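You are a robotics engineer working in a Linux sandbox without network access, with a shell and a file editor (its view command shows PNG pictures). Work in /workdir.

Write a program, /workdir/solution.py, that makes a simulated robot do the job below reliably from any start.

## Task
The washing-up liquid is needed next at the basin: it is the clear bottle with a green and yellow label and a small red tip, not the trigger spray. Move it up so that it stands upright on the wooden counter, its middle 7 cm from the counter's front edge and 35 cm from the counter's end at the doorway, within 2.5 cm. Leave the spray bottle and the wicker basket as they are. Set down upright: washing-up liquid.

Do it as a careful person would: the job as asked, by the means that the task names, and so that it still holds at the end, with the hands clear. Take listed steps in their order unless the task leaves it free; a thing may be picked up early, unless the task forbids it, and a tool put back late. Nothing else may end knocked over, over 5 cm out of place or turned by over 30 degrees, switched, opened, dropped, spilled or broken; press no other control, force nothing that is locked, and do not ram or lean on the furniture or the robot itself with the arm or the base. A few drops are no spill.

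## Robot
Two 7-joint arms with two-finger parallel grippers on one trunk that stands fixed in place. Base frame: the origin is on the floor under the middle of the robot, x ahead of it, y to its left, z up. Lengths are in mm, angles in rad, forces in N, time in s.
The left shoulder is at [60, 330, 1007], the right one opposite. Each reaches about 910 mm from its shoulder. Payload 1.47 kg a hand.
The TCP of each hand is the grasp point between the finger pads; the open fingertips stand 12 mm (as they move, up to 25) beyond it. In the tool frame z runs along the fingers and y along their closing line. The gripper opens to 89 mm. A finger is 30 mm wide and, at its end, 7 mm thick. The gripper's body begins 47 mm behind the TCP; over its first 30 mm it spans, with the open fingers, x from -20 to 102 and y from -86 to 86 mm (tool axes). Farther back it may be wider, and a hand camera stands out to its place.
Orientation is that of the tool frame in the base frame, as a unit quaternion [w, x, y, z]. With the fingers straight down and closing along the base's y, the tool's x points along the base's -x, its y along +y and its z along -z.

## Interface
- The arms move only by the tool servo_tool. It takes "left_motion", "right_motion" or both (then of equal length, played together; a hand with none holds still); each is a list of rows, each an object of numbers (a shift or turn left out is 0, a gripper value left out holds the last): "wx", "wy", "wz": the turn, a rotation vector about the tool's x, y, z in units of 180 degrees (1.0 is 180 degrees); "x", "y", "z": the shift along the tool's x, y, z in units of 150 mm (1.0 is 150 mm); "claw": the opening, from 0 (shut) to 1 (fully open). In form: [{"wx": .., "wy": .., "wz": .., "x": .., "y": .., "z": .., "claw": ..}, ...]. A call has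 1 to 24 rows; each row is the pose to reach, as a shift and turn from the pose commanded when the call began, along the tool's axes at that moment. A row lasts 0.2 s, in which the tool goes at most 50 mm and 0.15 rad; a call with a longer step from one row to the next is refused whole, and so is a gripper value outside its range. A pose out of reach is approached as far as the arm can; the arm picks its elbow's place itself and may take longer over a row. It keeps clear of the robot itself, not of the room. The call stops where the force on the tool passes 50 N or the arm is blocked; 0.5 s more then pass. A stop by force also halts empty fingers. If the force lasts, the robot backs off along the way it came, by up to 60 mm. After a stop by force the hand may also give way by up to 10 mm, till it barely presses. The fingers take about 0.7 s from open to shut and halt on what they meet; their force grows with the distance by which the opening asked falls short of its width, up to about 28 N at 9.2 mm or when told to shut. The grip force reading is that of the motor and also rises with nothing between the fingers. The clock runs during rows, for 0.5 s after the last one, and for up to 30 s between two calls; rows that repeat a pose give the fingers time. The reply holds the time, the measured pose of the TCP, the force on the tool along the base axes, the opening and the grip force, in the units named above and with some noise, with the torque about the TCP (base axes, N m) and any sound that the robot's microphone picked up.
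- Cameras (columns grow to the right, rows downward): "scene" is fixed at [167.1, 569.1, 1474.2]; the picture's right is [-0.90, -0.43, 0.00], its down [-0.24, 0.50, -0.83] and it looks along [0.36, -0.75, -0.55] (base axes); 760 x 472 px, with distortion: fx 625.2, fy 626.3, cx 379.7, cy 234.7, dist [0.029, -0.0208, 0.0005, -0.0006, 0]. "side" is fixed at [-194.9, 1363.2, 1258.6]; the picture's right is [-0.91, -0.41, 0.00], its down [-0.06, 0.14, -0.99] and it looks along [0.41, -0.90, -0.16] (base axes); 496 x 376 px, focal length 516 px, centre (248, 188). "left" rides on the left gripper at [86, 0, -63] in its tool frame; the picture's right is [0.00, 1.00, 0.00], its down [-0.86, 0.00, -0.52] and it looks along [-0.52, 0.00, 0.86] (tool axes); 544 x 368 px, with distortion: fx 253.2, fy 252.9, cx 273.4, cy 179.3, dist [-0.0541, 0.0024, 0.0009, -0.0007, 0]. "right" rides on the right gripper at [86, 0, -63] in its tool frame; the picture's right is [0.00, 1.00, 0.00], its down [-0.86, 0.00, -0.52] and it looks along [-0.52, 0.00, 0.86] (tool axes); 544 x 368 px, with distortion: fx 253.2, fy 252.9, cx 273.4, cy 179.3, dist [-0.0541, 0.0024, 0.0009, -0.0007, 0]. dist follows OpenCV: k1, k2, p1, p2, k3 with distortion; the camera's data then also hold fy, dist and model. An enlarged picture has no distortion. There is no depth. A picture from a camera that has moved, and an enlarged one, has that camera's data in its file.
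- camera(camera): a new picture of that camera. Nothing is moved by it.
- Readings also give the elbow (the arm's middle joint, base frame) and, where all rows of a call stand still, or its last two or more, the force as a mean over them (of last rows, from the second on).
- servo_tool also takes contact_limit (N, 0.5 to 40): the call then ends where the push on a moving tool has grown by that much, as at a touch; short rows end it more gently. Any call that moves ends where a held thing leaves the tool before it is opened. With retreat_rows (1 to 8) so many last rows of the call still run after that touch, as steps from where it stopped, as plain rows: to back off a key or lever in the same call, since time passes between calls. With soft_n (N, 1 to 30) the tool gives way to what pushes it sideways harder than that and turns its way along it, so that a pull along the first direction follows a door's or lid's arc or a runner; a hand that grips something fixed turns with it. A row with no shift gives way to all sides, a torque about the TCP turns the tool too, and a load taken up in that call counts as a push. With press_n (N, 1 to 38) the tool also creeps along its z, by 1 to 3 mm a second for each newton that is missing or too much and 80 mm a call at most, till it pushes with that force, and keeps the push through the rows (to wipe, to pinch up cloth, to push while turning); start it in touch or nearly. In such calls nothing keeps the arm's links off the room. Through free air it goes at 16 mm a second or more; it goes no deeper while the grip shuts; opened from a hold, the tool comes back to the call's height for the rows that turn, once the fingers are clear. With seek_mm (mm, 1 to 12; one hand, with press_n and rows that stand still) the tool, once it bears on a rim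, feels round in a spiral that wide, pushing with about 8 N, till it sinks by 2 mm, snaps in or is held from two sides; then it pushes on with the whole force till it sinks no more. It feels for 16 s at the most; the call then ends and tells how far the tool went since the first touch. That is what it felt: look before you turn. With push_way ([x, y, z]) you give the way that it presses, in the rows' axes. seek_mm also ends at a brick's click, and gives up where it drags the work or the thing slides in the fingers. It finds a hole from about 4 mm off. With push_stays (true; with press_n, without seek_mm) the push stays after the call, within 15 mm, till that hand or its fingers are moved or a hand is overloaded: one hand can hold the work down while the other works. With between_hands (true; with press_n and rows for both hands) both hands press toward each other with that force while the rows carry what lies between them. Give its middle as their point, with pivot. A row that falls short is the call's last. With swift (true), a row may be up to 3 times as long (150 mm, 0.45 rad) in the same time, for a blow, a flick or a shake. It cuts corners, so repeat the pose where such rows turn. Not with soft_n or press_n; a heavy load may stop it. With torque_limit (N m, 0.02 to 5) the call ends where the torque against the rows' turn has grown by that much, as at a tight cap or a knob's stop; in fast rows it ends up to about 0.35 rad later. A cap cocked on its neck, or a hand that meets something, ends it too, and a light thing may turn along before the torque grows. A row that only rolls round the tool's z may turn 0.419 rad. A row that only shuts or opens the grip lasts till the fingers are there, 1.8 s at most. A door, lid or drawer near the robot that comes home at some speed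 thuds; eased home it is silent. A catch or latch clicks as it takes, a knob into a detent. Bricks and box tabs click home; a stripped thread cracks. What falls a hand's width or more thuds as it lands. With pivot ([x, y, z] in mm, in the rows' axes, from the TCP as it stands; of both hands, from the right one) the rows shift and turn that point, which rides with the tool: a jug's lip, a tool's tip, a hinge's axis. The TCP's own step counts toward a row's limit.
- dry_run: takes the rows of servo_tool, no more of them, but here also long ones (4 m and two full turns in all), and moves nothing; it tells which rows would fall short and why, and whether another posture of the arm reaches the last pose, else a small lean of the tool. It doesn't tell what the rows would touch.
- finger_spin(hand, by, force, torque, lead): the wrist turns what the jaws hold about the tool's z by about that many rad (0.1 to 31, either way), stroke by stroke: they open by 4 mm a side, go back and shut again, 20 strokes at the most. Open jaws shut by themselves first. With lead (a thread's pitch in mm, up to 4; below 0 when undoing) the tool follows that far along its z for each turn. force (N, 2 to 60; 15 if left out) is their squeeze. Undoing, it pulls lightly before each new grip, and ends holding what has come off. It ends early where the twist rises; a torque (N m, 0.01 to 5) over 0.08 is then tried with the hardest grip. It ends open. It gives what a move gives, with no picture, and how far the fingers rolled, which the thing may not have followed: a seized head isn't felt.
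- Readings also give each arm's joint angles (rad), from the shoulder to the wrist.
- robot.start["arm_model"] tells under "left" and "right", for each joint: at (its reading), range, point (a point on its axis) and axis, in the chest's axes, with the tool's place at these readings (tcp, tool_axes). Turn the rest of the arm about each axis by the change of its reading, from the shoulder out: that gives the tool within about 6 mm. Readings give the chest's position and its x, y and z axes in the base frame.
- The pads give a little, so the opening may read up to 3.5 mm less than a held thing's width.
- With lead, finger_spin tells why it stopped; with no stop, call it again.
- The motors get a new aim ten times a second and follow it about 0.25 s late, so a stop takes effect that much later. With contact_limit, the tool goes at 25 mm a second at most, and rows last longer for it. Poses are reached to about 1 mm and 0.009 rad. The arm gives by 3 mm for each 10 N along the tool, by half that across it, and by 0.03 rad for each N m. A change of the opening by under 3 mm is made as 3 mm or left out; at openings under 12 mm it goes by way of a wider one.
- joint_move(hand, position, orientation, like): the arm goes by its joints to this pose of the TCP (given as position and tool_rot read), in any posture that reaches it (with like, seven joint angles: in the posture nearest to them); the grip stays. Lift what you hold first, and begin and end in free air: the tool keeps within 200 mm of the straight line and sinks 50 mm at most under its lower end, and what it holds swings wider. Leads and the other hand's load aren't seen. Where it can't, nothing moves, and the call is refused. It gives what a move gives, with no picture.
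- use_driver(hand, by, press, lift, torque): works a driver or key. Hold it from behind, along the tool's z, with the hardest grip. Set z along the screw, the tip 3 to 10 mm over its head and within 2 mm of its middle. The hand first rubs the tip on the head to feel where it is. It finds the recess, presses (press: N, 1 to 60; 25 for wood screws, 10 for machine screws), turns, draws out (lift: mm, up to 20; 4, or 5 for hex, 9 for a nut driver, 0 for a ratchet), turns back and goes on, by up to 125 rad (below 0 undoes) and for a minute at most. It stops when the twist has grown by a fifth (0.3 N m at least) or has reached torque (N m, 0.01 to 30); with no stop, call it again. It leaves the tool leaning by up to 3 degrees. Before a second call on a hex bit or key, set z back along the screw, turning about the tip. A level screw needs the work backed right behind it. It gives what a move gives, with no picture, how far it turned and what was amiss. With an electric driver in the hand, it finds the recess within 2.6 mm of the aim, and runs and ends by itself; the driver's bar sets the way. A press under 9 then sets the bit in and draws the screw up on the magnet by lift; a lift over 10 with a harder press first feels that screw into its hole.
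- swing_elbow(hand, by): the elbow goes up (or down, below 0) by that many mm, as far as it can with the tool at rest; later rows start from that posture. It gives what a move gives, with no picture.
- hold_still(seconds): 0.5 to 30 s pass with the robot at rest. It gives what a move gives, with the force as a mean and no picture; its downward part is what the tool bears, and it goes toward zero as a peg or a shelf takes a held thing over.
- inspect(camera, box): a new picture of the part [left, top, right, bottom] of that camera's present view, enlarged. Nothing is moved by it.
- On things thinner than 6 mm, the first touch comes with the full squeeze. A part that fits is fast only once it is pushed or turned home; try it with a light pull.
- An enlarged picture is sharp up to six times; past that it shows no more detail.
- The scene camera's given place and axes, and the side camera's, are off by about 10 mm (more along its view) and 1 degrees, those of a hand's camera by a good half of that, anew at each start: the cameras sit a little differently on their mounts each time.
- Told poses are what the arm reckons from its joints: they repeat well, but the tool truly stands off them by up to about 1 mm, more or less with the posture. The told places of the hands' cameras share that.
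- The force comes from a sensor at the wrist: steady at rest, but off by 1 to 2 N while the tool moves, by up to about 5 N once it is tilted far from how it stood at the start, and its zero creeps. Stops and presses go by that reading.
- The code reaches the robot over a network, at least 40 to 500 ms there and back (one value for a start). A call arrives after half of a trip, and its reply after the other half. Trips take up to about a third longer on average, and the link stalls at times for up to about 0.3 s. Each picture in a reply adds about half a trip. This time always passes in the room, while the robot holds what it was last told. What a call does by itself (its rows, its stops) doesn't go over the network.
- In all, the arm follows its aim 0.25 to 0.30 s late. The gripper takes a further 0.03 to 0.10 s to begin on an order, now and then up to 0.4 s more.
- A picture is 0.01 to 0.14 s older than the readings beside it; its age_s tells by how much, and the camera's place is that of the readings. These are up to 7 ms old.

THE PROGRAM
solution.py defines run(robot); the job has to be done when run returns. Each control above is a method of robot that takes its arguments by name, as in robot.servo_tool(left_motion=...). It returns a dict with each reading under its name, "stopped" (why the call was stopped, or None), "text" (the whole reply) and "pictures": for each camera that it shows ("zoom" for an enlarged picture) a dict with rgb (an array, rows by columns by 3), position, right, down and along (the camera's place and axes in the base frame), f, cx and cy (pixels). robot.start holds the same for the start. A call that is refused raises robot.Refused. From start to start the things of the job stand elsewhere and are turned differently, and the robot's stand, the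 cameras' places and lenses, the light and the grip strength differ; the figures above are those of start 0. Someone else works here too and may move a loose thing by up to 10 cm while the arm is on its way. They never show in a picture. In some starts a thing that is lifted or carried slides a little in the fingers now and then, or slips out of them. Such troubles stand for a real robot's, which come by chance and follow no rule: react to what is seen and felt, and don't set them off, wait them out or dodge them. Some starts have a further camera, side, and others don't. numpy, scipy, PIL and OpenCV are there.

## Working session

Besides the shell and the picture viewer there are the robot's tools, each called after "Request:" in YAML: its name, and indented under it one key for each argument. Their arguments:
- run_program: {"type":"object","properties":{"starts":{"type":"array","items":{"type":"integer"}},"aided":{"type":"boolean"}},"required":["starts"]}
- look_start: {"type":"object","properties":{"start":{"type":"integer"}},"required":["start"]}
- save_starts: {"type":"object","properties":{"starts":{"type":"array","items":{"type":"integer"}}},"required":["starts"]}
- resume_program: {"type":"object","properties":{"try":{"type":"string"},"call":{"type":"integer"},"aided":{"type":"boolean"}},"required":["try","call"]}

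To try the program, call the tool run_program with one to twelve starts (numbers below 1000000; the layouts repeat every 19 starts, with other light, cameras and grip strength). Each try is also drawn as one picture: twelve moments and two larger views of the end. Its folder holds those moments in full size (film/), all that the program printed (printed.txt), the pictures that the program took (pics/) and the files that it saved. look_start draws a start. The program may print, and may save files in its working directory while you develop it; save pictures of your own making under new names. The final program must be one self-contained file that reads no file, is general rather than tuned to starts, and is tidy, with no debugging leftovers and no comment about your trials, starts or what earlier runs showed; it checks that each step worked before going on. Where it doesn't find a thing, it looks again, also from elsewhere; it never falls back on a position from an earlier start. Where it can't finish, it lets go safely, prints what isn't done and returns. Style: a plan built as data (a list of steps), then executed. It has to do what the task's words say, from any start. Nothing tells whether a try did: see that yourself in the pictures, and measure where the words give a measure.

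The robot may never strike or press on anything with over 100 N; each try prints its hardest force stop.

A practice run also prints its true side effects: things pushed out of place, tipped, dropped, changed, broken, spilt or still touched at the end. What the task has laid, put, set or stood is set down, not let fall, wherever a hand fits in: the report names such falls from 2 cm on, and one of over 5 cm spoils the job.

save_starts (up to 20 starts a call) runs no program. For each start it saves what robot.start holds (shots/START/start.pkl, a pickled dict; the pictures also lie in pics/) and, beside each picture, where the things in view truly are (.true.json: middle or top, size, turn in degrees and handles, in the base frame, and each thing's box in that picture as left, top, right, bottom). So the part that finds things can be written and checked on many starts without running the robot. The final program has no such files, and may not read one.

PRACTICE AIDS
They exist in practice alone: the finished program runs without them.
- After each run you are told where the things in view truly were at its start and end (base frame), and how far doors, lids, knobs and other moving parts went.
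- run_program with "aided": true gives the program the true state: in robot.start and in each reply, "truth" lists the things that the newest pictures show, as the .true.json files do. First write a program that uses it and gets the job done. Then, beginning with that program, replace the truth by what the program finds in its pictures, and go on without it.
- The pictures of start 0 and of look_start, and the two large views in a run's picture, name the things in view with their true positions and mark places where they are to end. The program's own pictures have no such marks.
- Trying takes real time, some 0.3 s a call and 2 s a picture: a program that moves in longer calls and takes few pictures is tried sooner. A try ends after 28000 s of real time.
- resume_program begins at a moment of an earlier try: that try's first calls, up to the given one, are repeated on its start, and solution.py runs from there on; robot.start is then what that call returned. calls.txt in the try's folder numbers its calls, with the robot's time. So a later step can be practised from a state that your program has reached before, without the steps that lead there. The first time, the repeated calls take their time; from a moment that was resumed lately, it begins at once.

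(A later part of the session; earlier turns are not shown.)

View /workdir/pics/s_scene.png

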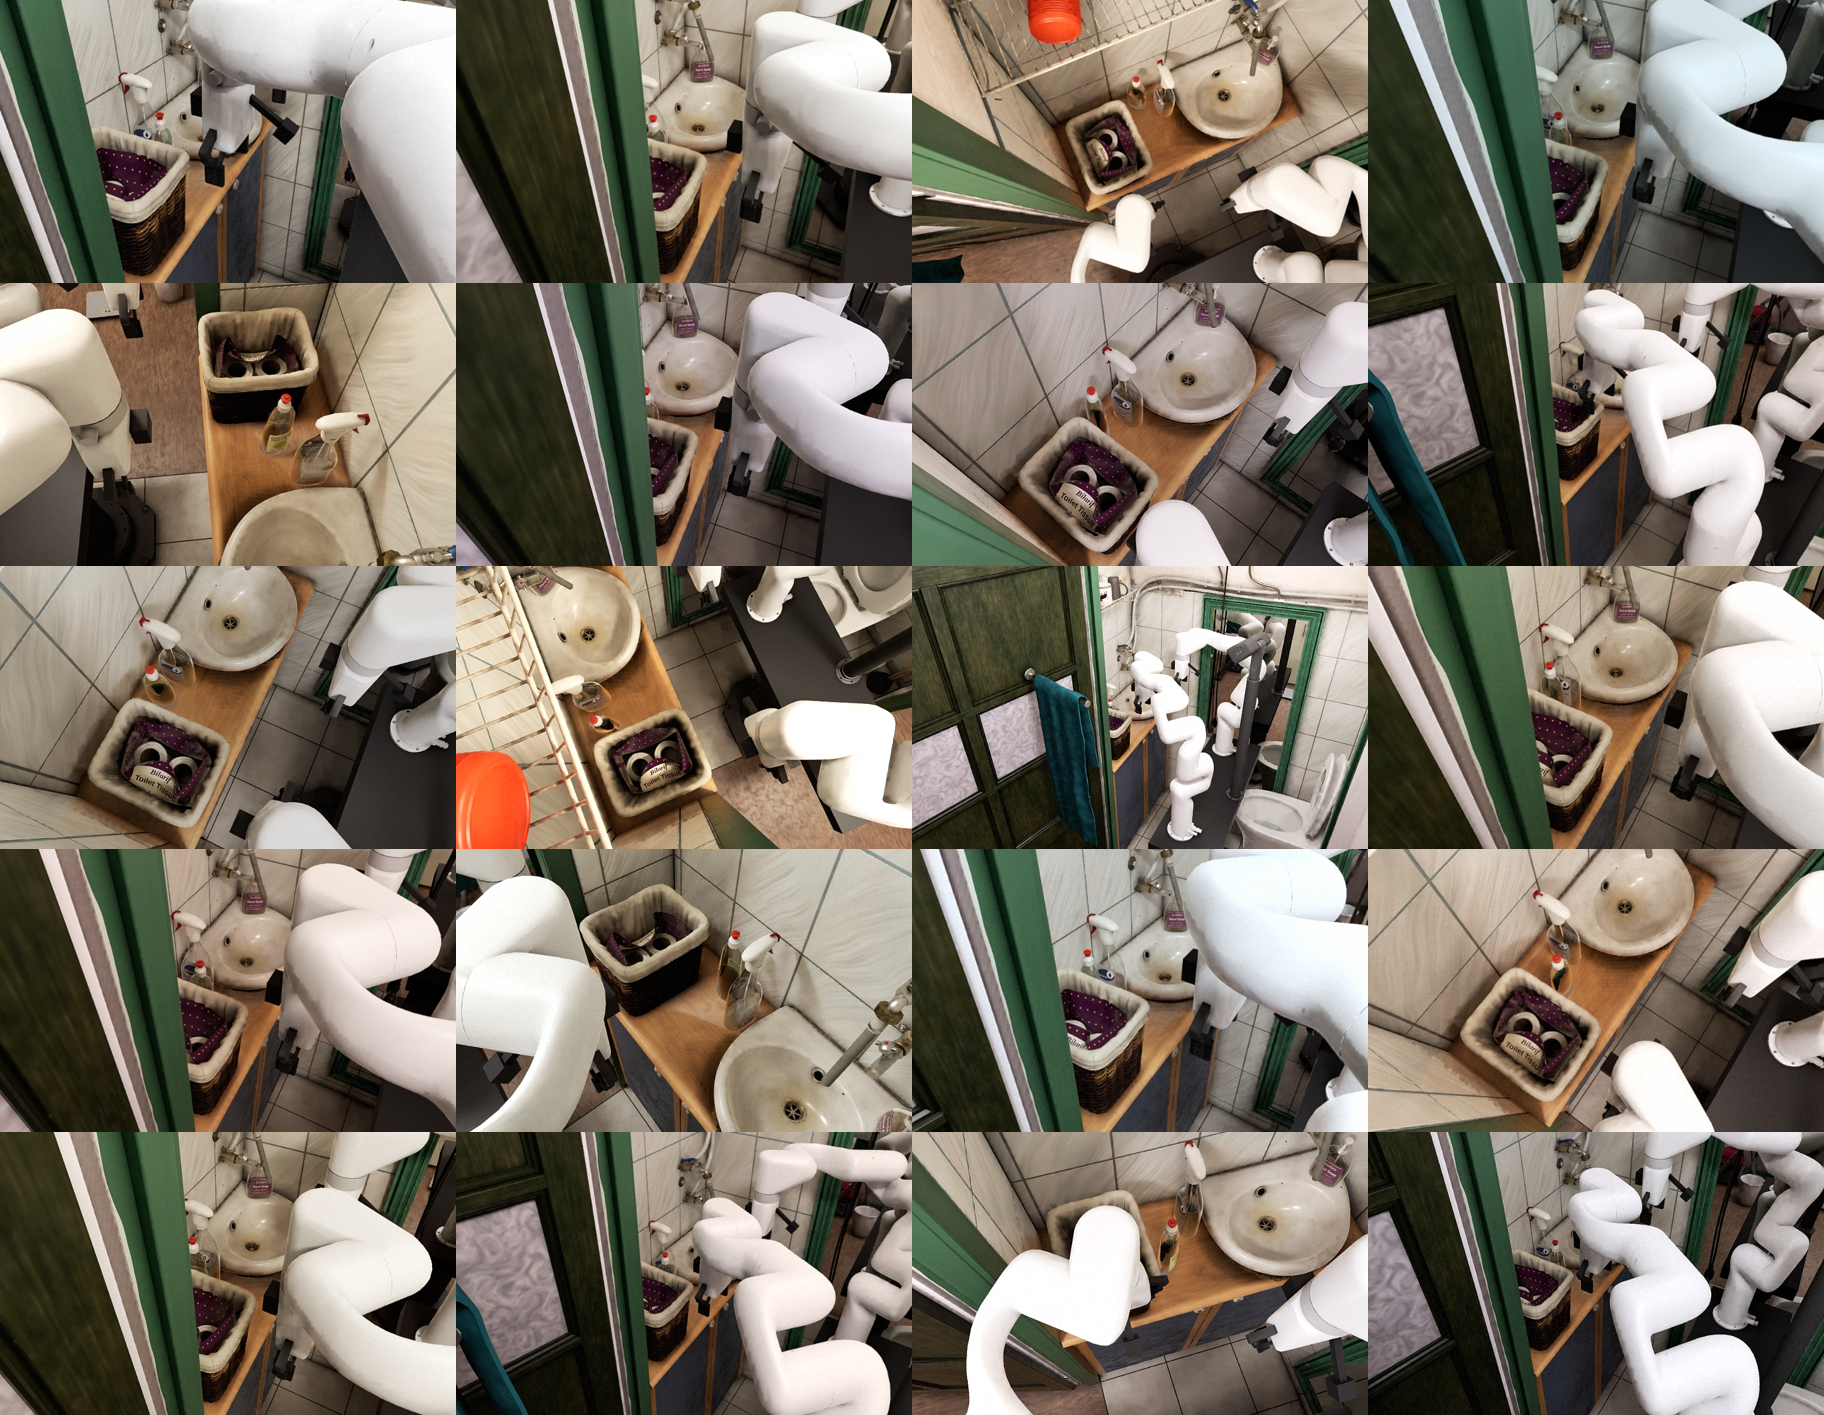

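View /workdir/pics/s_left.png

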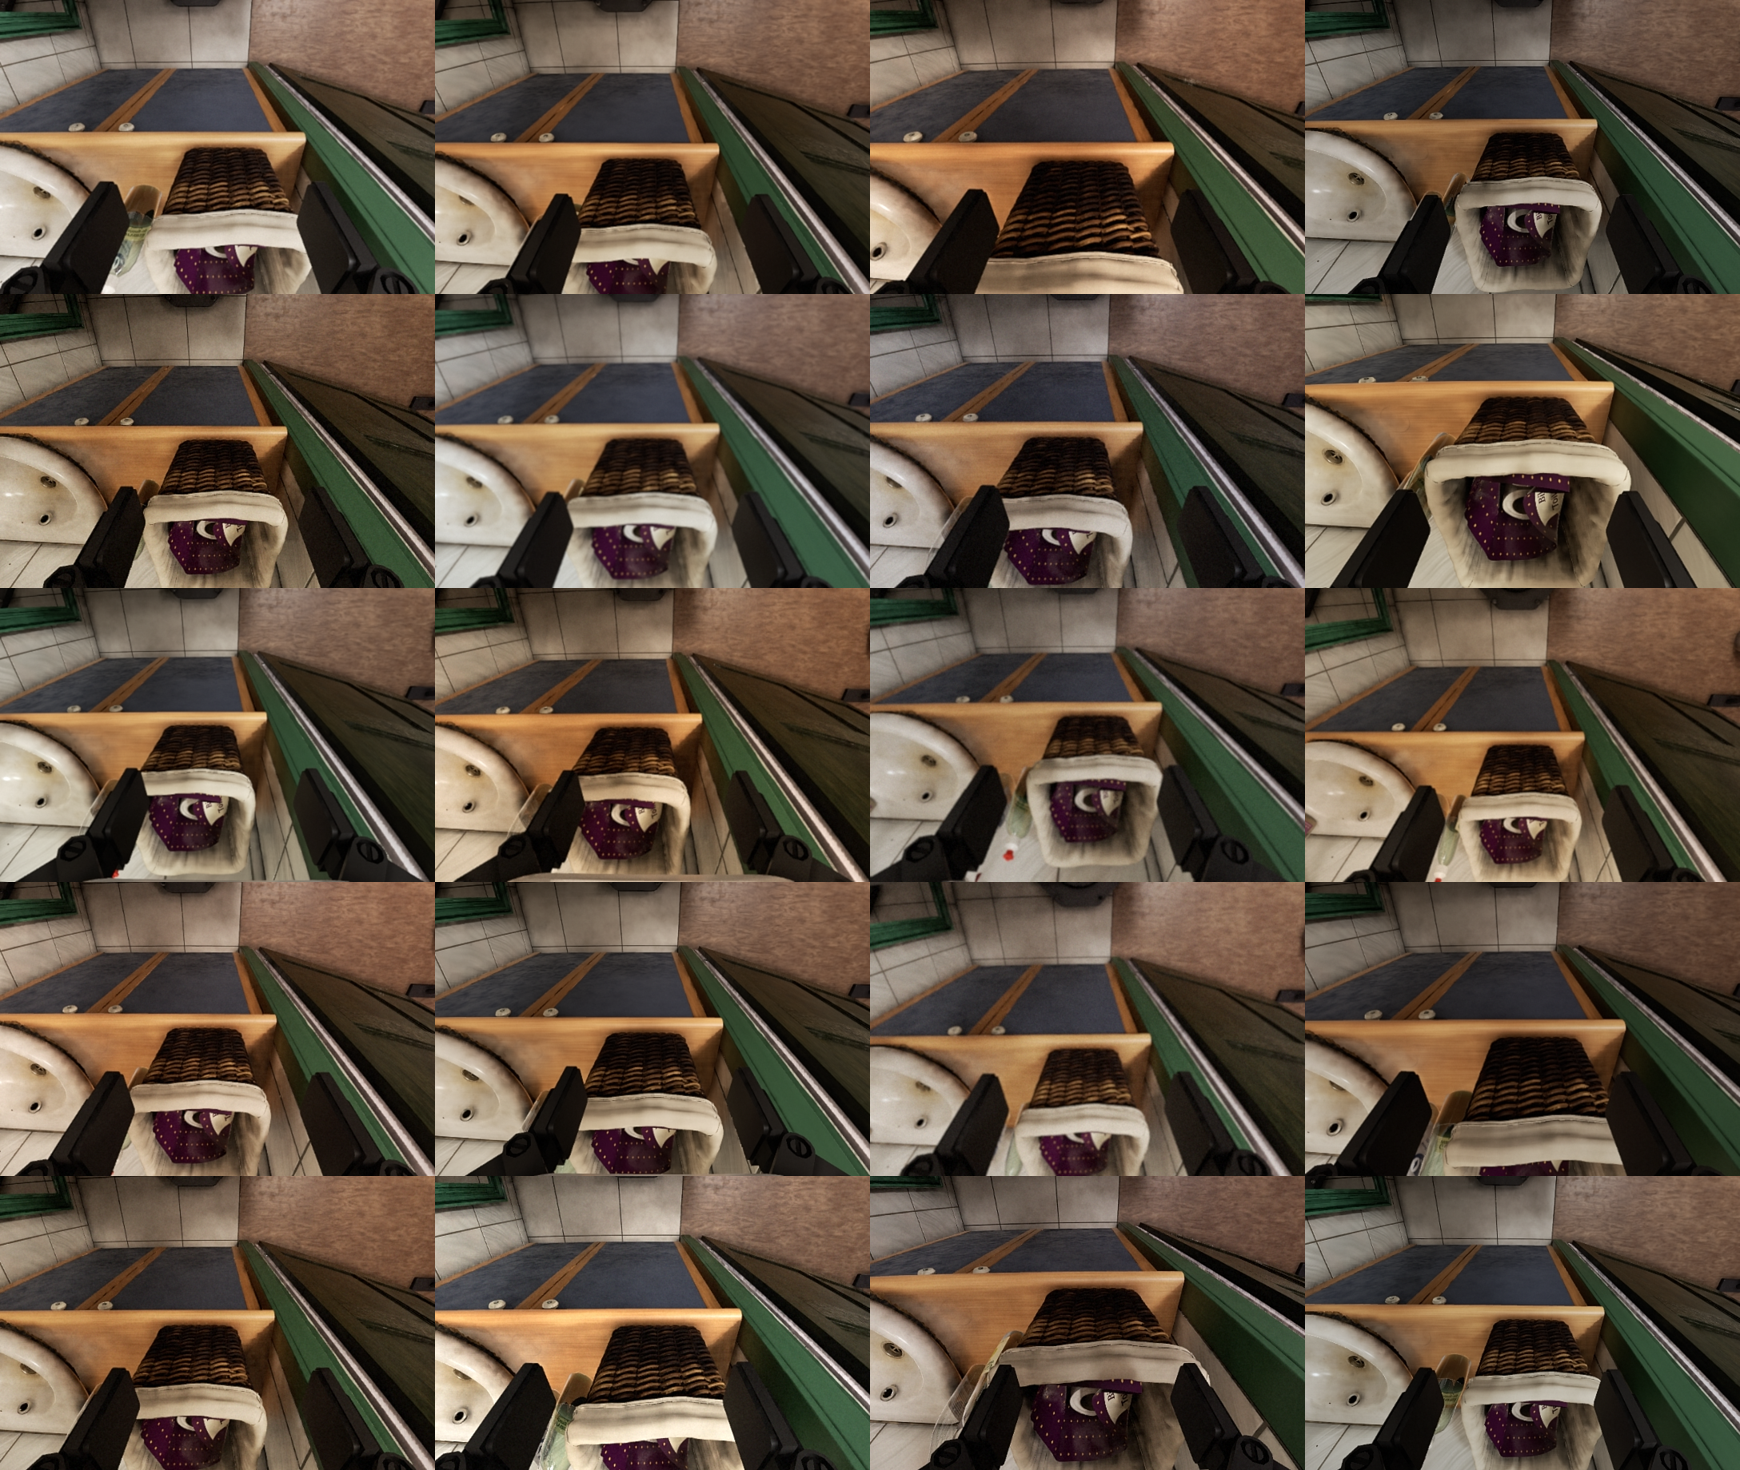

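```bash
cd /workdir; python3 - <<'E'
from PIL import Image
a=Image.open('shots/4/pics/000_scene.png').crop((320,20,660,400)).resize((850,950),Image.LANCZOS)
b=Image.open('shots/13/pics/000_scene.png').crop((200,20,600,400)).resize((1000,950),Image.LANCZOS)
S=Image.new('RGB',(1850,950));S.paste(a,(0,0));S.paste(b,(850,0));S.save('pics/a.png')
E
```

```text
(no output)
```

View /workdir/pics/a.png

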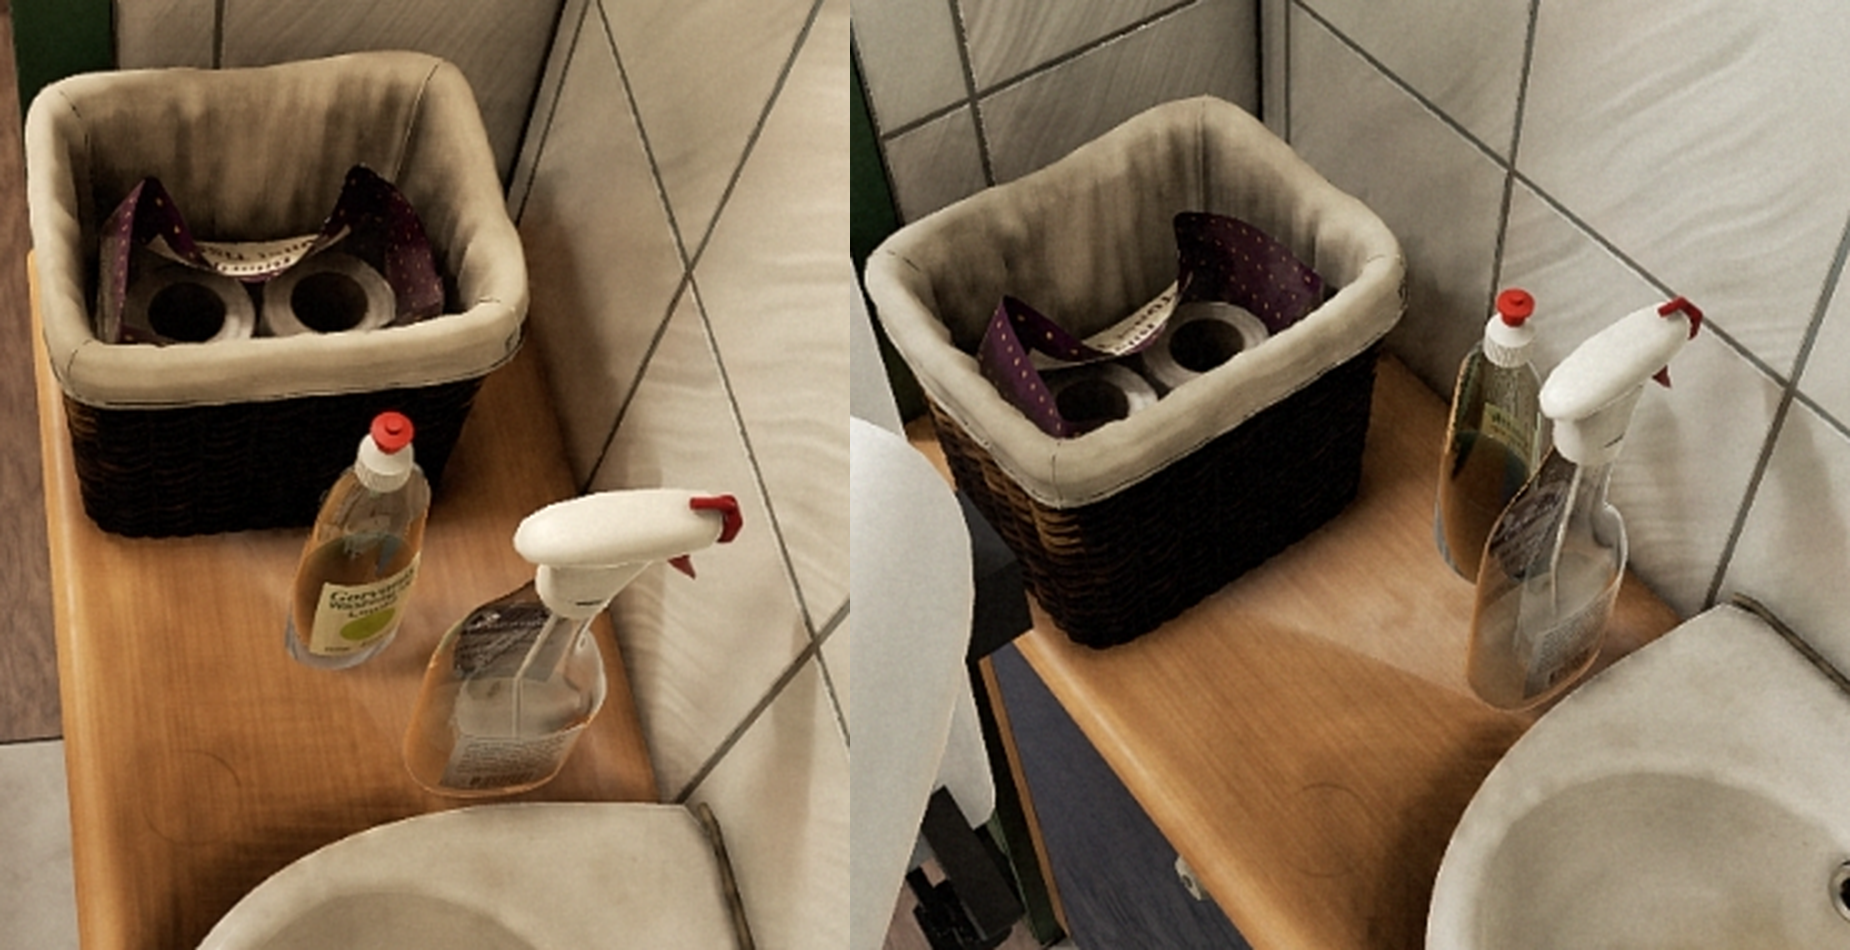

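Request:
look_start:
  start: 2

```text
time: 0.0
left_position: [390.0, 37.1, 1054.7]
left_tool_rot: [0.0, 0.0, 1.0, 0.0]
left_ft_force: [0.0, 0.0, 0.0]
left_ft_torque: [0.0, 0.0, 0.0]
left_width: 88.9
left_finger_force: 0.0
left_joint angles: [0.682, -0.131, 0.04, 1.932, 0.005, 1.34, -2.421]
left_elbow: [69.8, 320.0, 1304.3]
right_position: [318.7, -228.8, 1180.7]
right_tool_rot: [-0.001, 0.001, 1.0, 0.001]
right_ft_force: [0.0, 0.0, 0.0]
right_ft_torque: [0.0, 0.0, 0.0]
right_width: 88.9
right_finger_force: 0.0
right_joint angles: [1.127, -0.677, -0.414, 1.93, -0.262, 1.836, -2.412]
right_elbow: [16.0, -470.9, 1266.2]
chest position: [-0.1, -0.0, 1007.1]
chest axes: [[1.0, -0.0004, 0.0], [0.0004, 1.0, 0.0], [0.0, 0.0, 1.0]]
pictures: runs/002_start2/pics/000_scene.png, runs/002_start2/pics/000_right.png, runs/002_start2/pics/000_left.png
```

View /workdir/runs/002_start2/pics/000_scene.png

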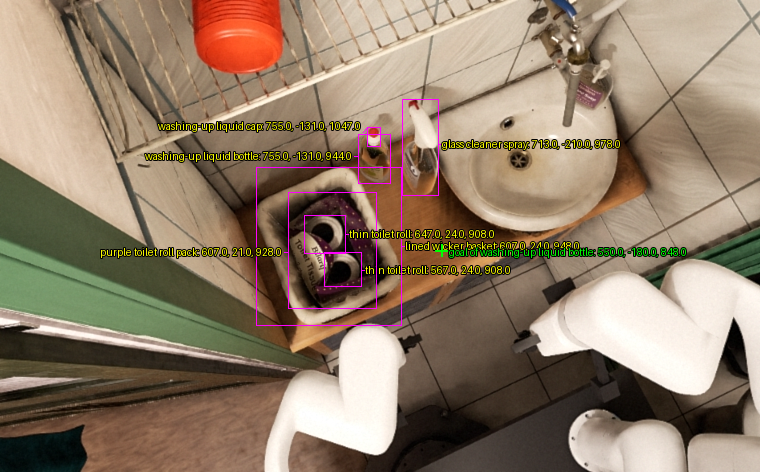

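```bash
cd /workdir; mkdir -p dev; cat > dev/base.py <<'E'
import numpy as np, pickle
from scipy.spatial.transform import Rotation as Rot

def pose(r, hand):
    w,x,y,z = r[hand+'_tool_rot']
    return np.array(r[hand+'_position'],float), Rot.from_quat([x,y,z,w]).as_matrix()

def slant(az, dip):
    az, dip = np.radians(az), np.radians(dip)
    h = np.array([np.cos(az), np.sin(az), 0.]); up=np.array([0,0,1.])
    z = h*np.cos(dip) - up*np.sin(dip)
    x = h*np.sin(dip) + up*np.cos(dip)
    return np.column_stack([x, np.cross(z,x), z])

class Rig:
    def __init__(s, robot):
        s.robot=robot; s.r=robot.start; s.log=[]
    def show(s, tag, hand='left'):
        r=s.r
        print(tag, 't',r['time'], r[hand+'_position'], 'F',r[hand+'_ft_force'],'T',r[hand+'_ft_torque'],'w',r[hand+'_width'],r[hand+'_finger_force'],'q',r[hand+'_joint angles'],'el',r[hand+'_elbow'],'stop',r['stopped'], list(r.get('pictures',{})))
    def move(s, hand, p=None, R=None, claw=None, step=35., turn=0.13, hold=0, **kw):
        p0,R0=pose(s.r,hand)
        p=p0 if p is None else np.array(p,float); R=R0 if R is None else R
        d=R0.T@(p-p0); w=Rot.from_matrix(R0.T@R).as_rotvec()
        n=int(max(1,np.ceil(np.linalg.norm(d)/step),np.ceil(np.linalg.norm(w)/turn)))
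        if n+hold>24:
            s.move(hand,(p+p0)/2,R0@Rot.from_rotvec(w/2).as_matrix(),claw,step,turn,0,**kw)
            return s.move(hand,p,R,claw,step,turn,hold,**kw)
        rows=[]
        for i in list(range(1,n+1))+[n]*hold:
            a=i/n
            row=dict(zip(('x','y','z','wx','wy','wz'),map(float,np.r_[a*d/150,a*w/np.pi])))
            if claw is not None: row['claw']=claw
            rows.append(row)
        s.r=s.robot.servo_tool(**{hand+'_motion':rows},**kw)
        return s.r
    def pic(s, cam, tag):
        r=s.robot.camera(camera=cam)
        s.log.append((tag,cam,r['pictures'][cam],{k:v for k,v in s.r.items() if k!='pictures'}, r.get('truth')))
        return r
    def save(s):
        pickle.dump(s.log,open('log.pkl','wb'))
def truth(r,name):
    for t in r['truth']['things'] if isinstance(r['truth'],dict) else r['truth']:
        if t['name']==name: return t
E
cat > dev/e1.py <<'E'
def run(robot):
    g=Rig(robot)
    print(type(robot.start['truth']))
    cap=np.array(truth(robot.start,'washing-up liquid cap')['centre'])
    bask=np.array(truth(robot.start,'lined wicker basket')['centre'])
    end=bask[1]+146
    p,R=pose(g.r,'right')
    g.move('right',[300,min(p[1],-300),1150]); g.show('park','right')
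    print(g.r['text'])
    g.move('left',[340,end-180,1200]); g.show('up')
    g.move('left',None,slant(-30,90),turn=0.4); g.show('roll')
    g.move('left',[400,end-250,1200],slant(-30,40)); g.show('tilt')
    r=g.pic('left','v1'); print(r['text'], r.keys())
    R=slant(-30,42)
    g.move('left',[430,end-350,1200],slant(0,35)); g.show('v2'); g.pic('left','v2')
    g.move('left',[400,end-330,1080],slant(0,5)); g.show('v3'); g.pic('left','v3')
    g.move('left',[430,end-300,1200],R,claw=0.55); g.show('v4'); g.pic('left','v4')
    cap=np.array(truth(g.r,'washing-up liquid cap')['centre'])
    T=cap+[0,0,0]
    g.move('left',T-R[:,2]*130,R); g.show('pre'); g.pic('left','pre')
    g.move('left',T-R[:,2]*60,R); g.show('pre2'); g.pic('left','pre2')
    print(truth(g.r,'washing-up liquid cap'))
    T=np.array(truth(g.r,'washing-up liquid cap')['centre'])
    T=T-R[:,2]*3
    g.move('left',T,R,contact_limit=4); g.show('at'); g.pic('left','at'); g.pic('scene','at')
    g.move('left',claw=0,hold=3); g.show('shut'); g.pic('left','shut')
    g.move('left',T+[0,0,15],R,step=5,hold=2); g.show('lift'); g.pic('left','lift')
    print(truth(g.r,'washing-up liquid bottle'),truth(g.r,'washing-up liquid cap'))
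    g.move('left',[590,T[1],T[2]+15],R,step=10,hold=2); g.show('out'); g.pic('left','out')
    g.move('left',[548,end-349,T[2]+15],R,step=10,hold=2); g.show('over'); g.pic('left','over'); g.pic('scene','over'); g.pic('right','over')
    print(truth(g.r,'washing-up liquid bottle'),truth(g.r,'washing-up liquid cap'))
    g.move('left',[548,end-349,T[2]-5],R,step=2,contact_limit=3); g.show('down'); print(g.r['text'])
    g.move('left',claw=0.55,hold=3); g.show('open')
    p,_=pose(g.r,'left')
    g.move('left',p-R[:,2]*120,R); g.show('back'); g.pic('left','back')
    g.save()
E
cat dev/base.py dev/e1.py > solution.py
```

```text
(no output)
```

Request:
run_program:
  starts: [4]
  aided: true

```text
start 4: the program ran to its end; ended at 32 s after 32 calls; force stops 0; side effects: pressed on mirror with the arm or base; picture: runs/003_start4/film.png
truly, at the start (base frame, mm): washing-up liquid bottle middle [641.0, -31.0, 944.0], turned 15.0 degrees; vanity top top [630.0, 50.0, 848.0], turned 180.0 degrees; thin toilet roll middle [567.0, 124.0, 908.0], turned -130.0 degrees; lined wicker basket middle [607.0, 124.0, 948.0], turned 180.0 degrees; purple toilet roll pack middle [607.0, 121.0, 928.0]; washing-up liquid cap middle [641.0, -31.0, 1047.0], turned 15.0 degrees; thin toilet roll middle [647.0, 124.0, 908.0], turned 180.0 degrees; red spray trigger middle [753.0, -110.0, 1068.0], turned to -0.0 degrees (shut 0.0, open 22.0); glass cleaner spray middle [713.0, -110.0, 978.0], turned 180.0 degrees; heater cord middle [204.0, -498.0, 1340.0]
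truly, at the end (base frame, mm): washing-up liquid bottle middle [548.0, -82.0, 944.0], turned 16.0 degrees; vanity top top [630.0, 50.0, 848.0], turned 180.0 degrees; washing-up liquid cap middle [548.0, -82.0, 1047.0], turned 16.0 degrees; lined wicker basket middle [607.0, 124.0, 948.0], turned 180.0 degrees; purple toilet roll pack middle [607.0, 121.0, 928.0]; thin toilet roll middle [567.0, 124.0, 908.0], turned -130.0 degrees; red spray trigger middle [753.0, -110.0, 1068.0], turned to -0.0 degrees (shut 0.0, open 22.0); thin toilet roll middle [647.0, 124.0, 908.0], turned 180.0 degrees; glass cleaner spray middle [713.0, -110.0, 978.0], turned 180.0 degrees; heater cord middle [204.0, -498.0, 1340.0]; blue tap lever middle [749.0, -354.0, 1248.0], turned to 0.0 degrees (shut 0.0, open 90.0)
truly, parts that move: red spray trigger turns from 0 (shut) to 22 (open) degrees: -0 at the start, -0 to -0 on the way, -0 at the end; blue tap lever turns from 0 (shut) to 90 (open) degrees: 0 at the start, 0 to 0 on the way, 0 at the end; hot tap knob turns from 0 (shut) to 90 (open) degrees: 0 at the start, 0 to 0 on the way, 0 at the end
5.0, 25.0, 39.0], 'yaw': 16.0, 'tilt': 0, 'foot_top_z': [1029.0, 1069.0]}
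out t 24.6 [590.5, -30.0, 1064.2] F [-0.2, 0.0, -2.1] T [0.01, 0.0, -0.01] w 24.4 27.6 q [0.654, 0.089, -0.07, 2.049, -0.239, 0.173, 0.281] el [124.0, 285.0, 1294.0] stop None []
over t 27.2 [547.8, -79.2, 1064.0] F [-0.4, 0.3, -1.9] T [-0.01, -0.01, -0.03] w 24.4 28.4 q [0.768, 0.079, -0.084, 2.037, -0.529, 0.227, 0.628] el [116.9, 281.0, 1294.9] stop None []
{'name': 'washing-up liquid bottle', 'centre': [549.0, -81.0, 946.0], 'size': [70.0, 45.0, 192.0], 'yaw': 16.0, 'tilt': 1, 'foot_top_z': [850.0, 1043.0]} {'name': 'washing-up liquid cap', 'centre': [550.0, -80.0, 1049.0], 'size': [25.0, 25.0, 39.0], 'yaw': 16.0, 'tilt': 1, 'foot_top_z': [1030.0, 1069.0]}
down t 28.9 [547.6, -79.2, 1062.0] F [-0.4, -0.2, 0.3] T [0.01, 0.04, -0.01] w 24.4 27.5 q [0.766, 0.08, -0.086, 2.042, -0.536, 0.218, 0.639] el [117.8, 280.9, 1294.9] stop stopped in row 4 (left hand): the force on the tool changed by as much as was asked; the commanded pose now lies on the row's line, as far along as the tool got []
time: 28.9
left_position: [547.6, -79.2, 1062.0]
left_tool_rot: [0.107, 0.882, -0.236, 0.393]
left_ft_force: [-0.4, -0.2, 0.3]
left_ft_torque: [0.01, 0.04, -0.01]
left_width: 24.4
left_finger_force: 27.5
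left_joint angles: [0.766, 0.08, -0.086, 2.042, -0.536, 0.218, 0.639]
left_elbow: [117.8, 280.9, 1294.9]
right_position: [353.9, -178.3, 1113.2]
right_tool_rot: [-0.024, 0.015, 0.998, 0.064]
right_ft_force: [0.1, 0.2, 0.1]
right_ft_torque: [-0.04, 0.01, 0.01]
right_width: 88.8
right_finger_force: 0.0
right_joint angles: [0.827, -0.532, -0.323, 2.098, -0.028, 1.525, -2.566]
right_elbow: [1.0, -419.1, 1285.2]
left joints allow a turn about the tool's z of: [3.665, -2.443]
the right forearm leant on something, up to 22 N
chest position: [-0.0, 0.5, 1007.1]
chest axes: [[1.0, 0.0, 0.0], [0.0, 1.0, -0.0007], [0.0, 0.0007, 1.0]]
hardest press of base, trunk or arm so far: 180 N
stops so far: 2
stopped in row 4 (left hand): the force on the tool changed by as much as was asked; the commanded pose now lies on the row's line, as far along as the tool got
open t 30.8 [547.6, -79.5, 1062.0] F [-0.1, 0.0, 0.3] T [0.02, 0.03, -0.01] w 48.3 0.0 q [0.768, 0.08, -0.086, 2.04, -0.538, 0.218, 0.639] el [117.8, 280.9, 1294.9] stop None []
back t 32.3 [470.1, -35.0, 1141.9] F [-0.2, 0.1, 0.2] T [0.01, 0.02, -0.02] w 48.3 0.0 q [0.801, -0.276, -0.045, 2.196, -0.442, 0.431, 0.555] el [40.9, 353.1, 1303.1] stop None []
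```

```bash
cd /workdir; cut -c1-330 runs/003_start4/printed.txt | head -75; ls runs/003_start4 runs/003_start4/pics; cat runs/003_start4/calls.txt | cut -c1-150
```

```text
<class 'list'>
park t 1.8 [350.0, -178.9, 1126.4] F [-0.1, 0.2, 0.1] T [-0.03, -0.03, 0.0] w 88.8 0.0 q [0.867, -0.508, -0.272, 2.037, -0.131, 1.6, -2.515] el [7.1, -414.0, 1288.0] stop stopped in row 3 (right hand): the arm was blocked (forearm on something outside); the commanded pose is now the measured one []
time: 1.8
left_position: [368.3, 131.1, 1144.4]
left_tool_rot: [-0.001, 0.0, 1.0, 0.001]
left_ft_force: [0.1, -0.1, 0.2]
left_ft_torque: [0.03, 0.01, 0.01]
left_width: 88.8
left_finger_force: 0.1
left_joint angles: [1.126, -0.379, -0.419, 1.868, -0.15, 1.625, -2.416]
left_elbow: [52.2, 397.1, 1297.0]
right_position: [350.0, -178.9, 1126.4]
right_tool_rot: [-0.002, 0.001, 1.0, -0.001]
right_ft_force: [-0.1, 0.2, 0.1]
right_ft_torque: [-0.03, -0.03, 0.0]
right_width: 88.8
right_finger_force: 0.0
right_joint angles: [0.867, -0.508, -0.272, 2.037, -0.131, 1.6, -2.515]
right_elbow: [7.1, -414.0, 1288.0]
right joints allow a turn about the tool's z of: [6.283, -1.745]
the right forearm leant on something, up to 24 N
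chest position: [0.2, 0.2, 1007.0]
chest axes: [[1.0, 0.0, 0.0], [0.0, 1.0, -0.0001], [0.0, 0.0001, 1.0]]
stops so far: 1
stopped in row 3 (right hand): the arm was blocked (forearm on something outside); the commanded pose is now the measured one
up t 3.0 [339.8, 89.9, 1200.0] F [0.3, 0.0, -0.2] T [0.0, 0.04, 0.0] w 88.8 0.0 q [1.159, -0.291, -0.342, 1.641, -0.099, 1.777, -2.332] el [61.0, 371.1, 1302.1] stop None []
roll t 5.2 [340.2, 90.1, 1200.0] F [0.2, 0.1, 0.2] T [-0.01, 0.02, 0.0] w 88.8 0.0 q [0.805, -0.269, -0.075, 1.639, -0.019, 1.773, 0.209] el [43.9, 352.0, 1303.0] stop None []
tilt t 7.3 [399.0, 19.2, 1200.5] F [-0.5, -0.3, 0.3] T [0.05, -0.01, 0.04] w 88.8 0.1 q [0.73, -0.611, 0.058, 2.32, -0.305, 0.597, 0.443] el [-35.0, 411.0, 1276.9] stop None []
taken dict_keys(['stopped', 'text', 'taken', 'truth', 'pictures'])
v2 t 9.0 [434.2, -68.8, 1203.3] F [-9.3, 29.4, 0.3] T [-1.03, -0.27, -2.61] w 87.6 0.0 q [0.279, -0.234, 0.691, 1.911, -0.778, 0.902, 1.312] el [23.0, 306.0, 1301.0] stop None []
v3 t 10.9 [435.2, -67.9, 1203.3] F [0.0, 3.6, 1.6] T [-0.19, 0.1, -0.22] w 88.8 0.0 q [0.293, -0.241, 0.67, 1.923, -0.777, 0.883, 1.314] el [21.9, 307.1, 1301.2] stop stopped in row 2 (right hand): the arm was blocked (hand on the other arm); the commanded pose is now the measured one []
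v4 t 12.5 [428.2, -31.9, 1200.5] F [-0.2, 0.1, 0.3] T [0.01, 0.02, -0.02] w 48.3 0.1 q [0.595, -0.4, 0.208, 2.135, -0.26, 0.606, 0.447] el [-0.9, 358.0, 1296.8] stop None []
pre t 14.2 [557.9, 17.3, 1133.2] F [-0.4, 0.0, 0.6] T [0.03, 0.02, -0.01] w 48.3 0.1 q [0.592, -0.147, -0.028, 2.115, -0.089, 0.342, 0.108] el [68.1, 326.1, 1304.8] stop None []
pre2 t 15.4 [603.0, -8.3, 1088.5] F [-0.3, 0.2, 0.3] T [-0.01, 0.0, -0.02] w 48.3 0.0 q [0.581, 0.058, -0.026, 2.021, -0.099, 0.229, 0.119] el [119.0, 293.0, 1296.8] stop None []
{'name': 'washing-up liquid cap', 'centre': [641.0, -31.0, 1047.0], 'size': [25.0, 25.0, 39.0], 'yaw': 15.0, 'tilt': 0, 'foot_top_z': [1027.0, 1066.0]}
at t 18.4 [638.6, -29.1, 1048.1] F [-0.4, -0.1, 0.2] T [0.03, -0.01, 0.02] w 48.3 0.1 q [0.576, 0.232, -0.026, 1.918, -0.103, 0.157, 0.122] el [160.1, 267.1, 1279.9] stop None []
shut t 20.5 [638.7, -29.9, 1047.8] F [-0.3, 0.2, 0.3] T [0.06, -0.01, 0.02] w 24.4 27.7 q [0.578, 0.232, -0.028, 1.918, -0.106, 0.157, 0.127] el [159.9, 266.0, 1280.1] stop None []
lift t 22.5 [638.7, -29.4, 1063.7] F [-0.1, 0.1, -2.0] T [0.01, 0.02, -0.03] w 24.4 27.8 q [0.576, 0.215, -0.024, 1.897, -0.103, 0.19, 0.122] el [155.8, 269.0, 1281.9] stop None []
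{'name': 'washing-up liquid bottle', 'centre': [641.0, -31.0, 946.0], 'size': [70.0, 45.0, 192.0], 'yaw': 16.0, 'tilt': 0, 'foot_top_z': [850.0, 1042.0]} {'name': 'washing-up liquid cap', 'centre': [641.0, -31.0, 1049.0], 'size': [25.0, 25.0, 39.0], 'yaw': 16.0, 'tilt': 0, 'foot_top_z': [1029.0, 1069.0]}
out t 24.6 [590.5, -30.0, 1064.2] F [-0.2, 0.0, -2.1] T [0.01, 0.0, -0.01] w 24.4 27.6 q [0.654, 0.089, -0.07, 2.049, -0.239, 0.173, 0.281] el [124.0, 285.0, 1294.0] stop None []
over t 27.2 [547.8, -79.2, 1064.0] F [-0.4, 0.3, -1.9] T [-0.01, -0.01, -0.03] w 24.4 28.4 q [0.768, 0.079, -0.084, 2.037, -0.529, 0.227, 0.628] el [116.9, 281.0, 1294.9] stop None []
{'name': 'washing-up liquid bottle', 'centre': [549.0, -81.0, 946.0], 'size': [70.0, 45.0, 192.0], 'yaw': 16.0, 'tilt': 1, 'foot_top_z': [850.0, 1043.0]} {'name': 'washing-up liquid cap', 'centre': [550.0, -80.0, 1049.0], 'size': [25.0, 25.0, 39.0], 'yaw': 16.0, 'tilt': 1, 'foot_top_z': [1030.0, 1069.0]}
down t 28.9 [547.6, -79.2, 1062.0] F [-0.4, -0.2, 0.3] T [0.01, 0.04, -0.01] w 24.4 27.5 q [0.766, 0.08, -0.086, 2.042, -0.536, 0.218, 0.639] el [117.8, 280.9, 1294.9] stop stopped in row 4 (left hand): the force on the tool changed by as much as was asked; the commanded pose now lies on the row's line, as far along as the tool 
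time: 28.9
left_position: [547.6, -79.2, 1062.0]
left_tool_rot: [0.107, 0.882, -0.236, 0.393]
left_ft_force: [-0.4, -0.2, 0.3]
left_ft_torque: [0.01, 0.04, -0.01]
left_width: 24.4
left_finger_force: 27.5
left_joint angles: [0.766, 0.08, -0.086, 2.042, -0.536, 0.218, 0.639]
left_elbow: [117.8, 280.9, 1294.9]
right_position: [353.9, -178.3, 1113.2]
right_tool_rot: [-0.024, 0.015, 0.998, 0.064]
right_ft_force: [0.1, 0.2, 0.1]
right_ft_torque: [-0.04, 0.01, 0.01]
right_width: 88.8
right_finger_force: 0.0
right_joint angles: [0.827, -0.532, -0.323, 2.098, -0.028, 1.525, -2.566]
right_elbow: [1.0, -419.1, 1285.2]
left joints allow a turn about the tool's z of: [3.665, -2.443]
the right forearm leant on something, up to 22 N
chest position: [-0.0, 0.5, 1007.1]
chest axes: [[1.0, 0.0, 0.0], [0.0, 1.0, -0.0007], [0.0, 0.0007, 1.0]]
hardest press of base, trunk or arm so far: 180 N
stops so far: 2
stopped in row 4 (left hand): the force on the tool changed by as much as was asked; the commanded pose now lies on the row's line, as far along as the tool got
open t 30.8 [547.6, -79.5, 1062.0] F [-0.1, 0.0, 0.3] T [0.02, 0.03, -0.01] w 48.3 0.0 q [0.768, 0.08, -0.086, 2.04, -0.538, 0.218, 0.639] el [117.8, 280.9, 1294.9] stop None []
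back t 32.3 [470.1, -35.0, 1141.9] F [-0.2, 0.1, 0.2] T [0.01, 0.02, -0.02] w 48.3 0.0 q [0.801, -0.276, -0.045, 2.196, -0.442, 0.431, 0.555] el [40.9, 353.1, 1303.1] stop None []
runs/003_start4:
calls.txt
film
film.png
log.pkl
pics
printed.txt
solution.py

runs/003_start4/pics:
000_left.json
000_left.png
000_right.json
000_right.png
000_scene.json
000_scene.png
000_side.json
000_side.png
006_left.json
006_left.png
008_left.json
008_left.png
011_left.json
011_left.png
013_left.json
013_left.png
015_left.json
015_left.png
017_left.json
017_left.png
020_left.json
020_left.png
021_scene.json
021_scene.png
023_left.json
023_left.png
025_left.json
025_left.png
028_left.json
028_left.png
030_left.json
030_left.png
031_scene.json
031_scene.png
032_right.json
032_right.png
036_left.json
036_left.png
1 1.8 s servo_tool
2 3.0 s servo_tool
3 5.2 s servo_tool
4 7.3 s servo_tool
5 7.3 s camera
6 9.0 s servo_tool
7 9.1 s camera
8 10.9 s servo_tool
9 11.0 s camera
10 12.5 s servo_tool
11 12.5 s camera
12 14.2 s servo_tool
13 14.3 s camera
14 15.4 s servo_tool
15 15.4 s camera
16 18.4 s servo_tool
17 18.5 s camera
18 18.6 s camera
19 20.5 s servo_tool
20 20.6 s camera
21 22.5 s servo_tool
22 22.6 s camera
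23 24.6 s servo_tool
24 24.7 s camera
25 27.2 s servo_tool
26 27.2 s camera
27 27.4 s camera
28 27.5 s camera
29 28.9 s servo_tool
30 30.8 s servo_tool
31 32.3 s servo_tool
32 32.4 s camera
```

View /workdir/runs/003_start4/film.png

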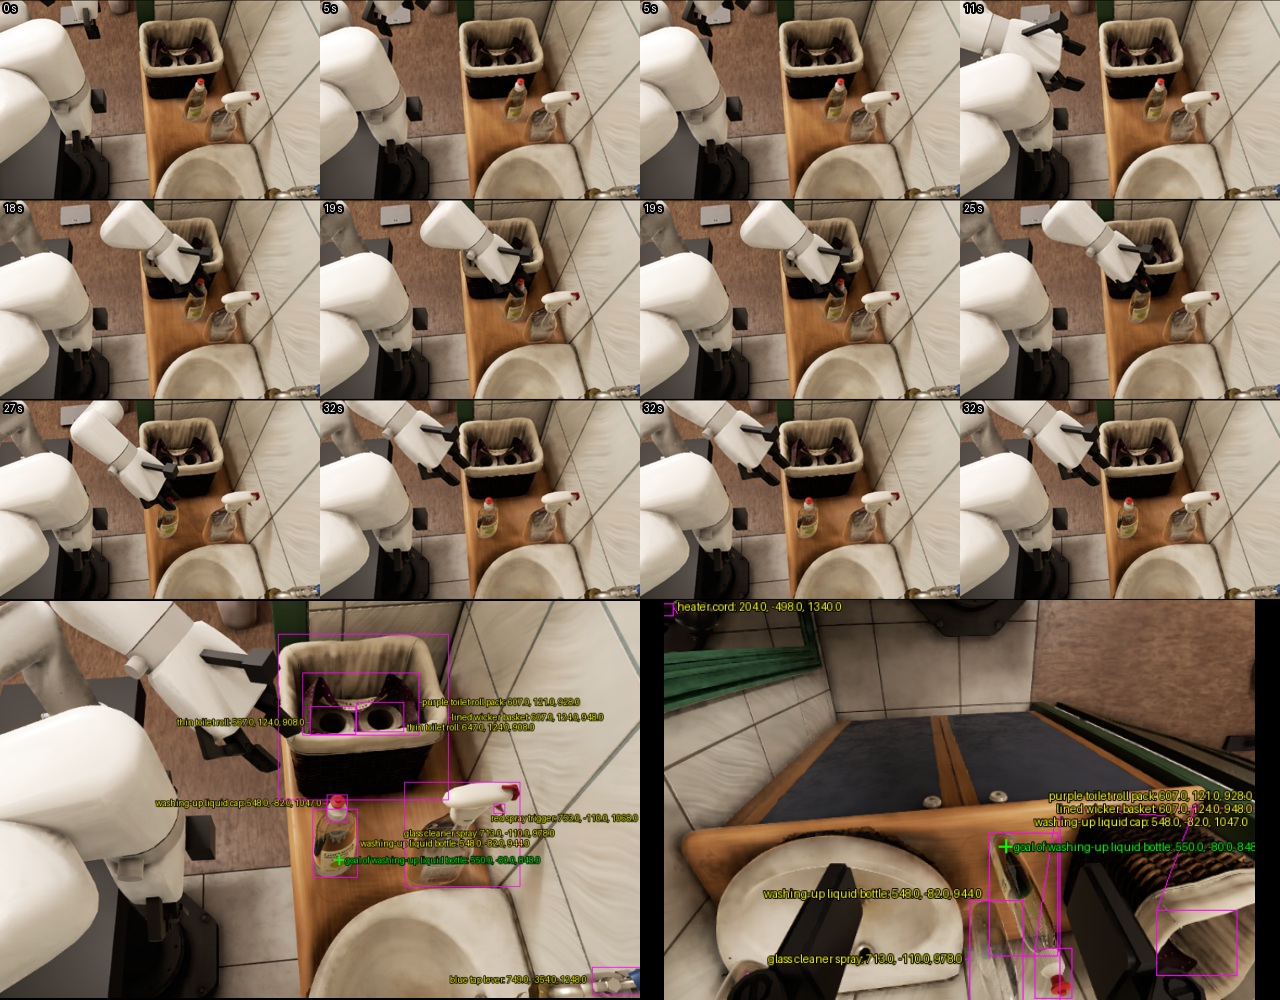

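```bash
cd /workdir; cat > dev/sheet.py <<'E'
import sys,math
from PIL import Image, ImageDraw
out,cols,sc=sys.argv[1],int(sys.argv[2]),float(sys.argv[3])
fs=sys.argv[4:]
ims=[Image.open(f).convert('RGB') for f in fs]
w,h=int(ims[0].width*sc),int(ims[0].height*sc)
S=Image.new('RGB',(w*cols,h*math.ceil(len(ims)/cols)))
for i,m in enumerate(ims):
    m=m.resize((w,h),Image.LANCZOS); ImageDraw.Draw(m).text((3,3),fs[i][-30:],fill=(255,255,0)); S.paste(m,(w*(i%cols),h*(i//cols)))
S.save(out)
E
P=runs/003_start4/pics; python3 dev/sheet.py pics/a.png 3 1.1 $P/{006,008,013,015,017,020,023,025,036}_left.png
```

```text
(no output)
```

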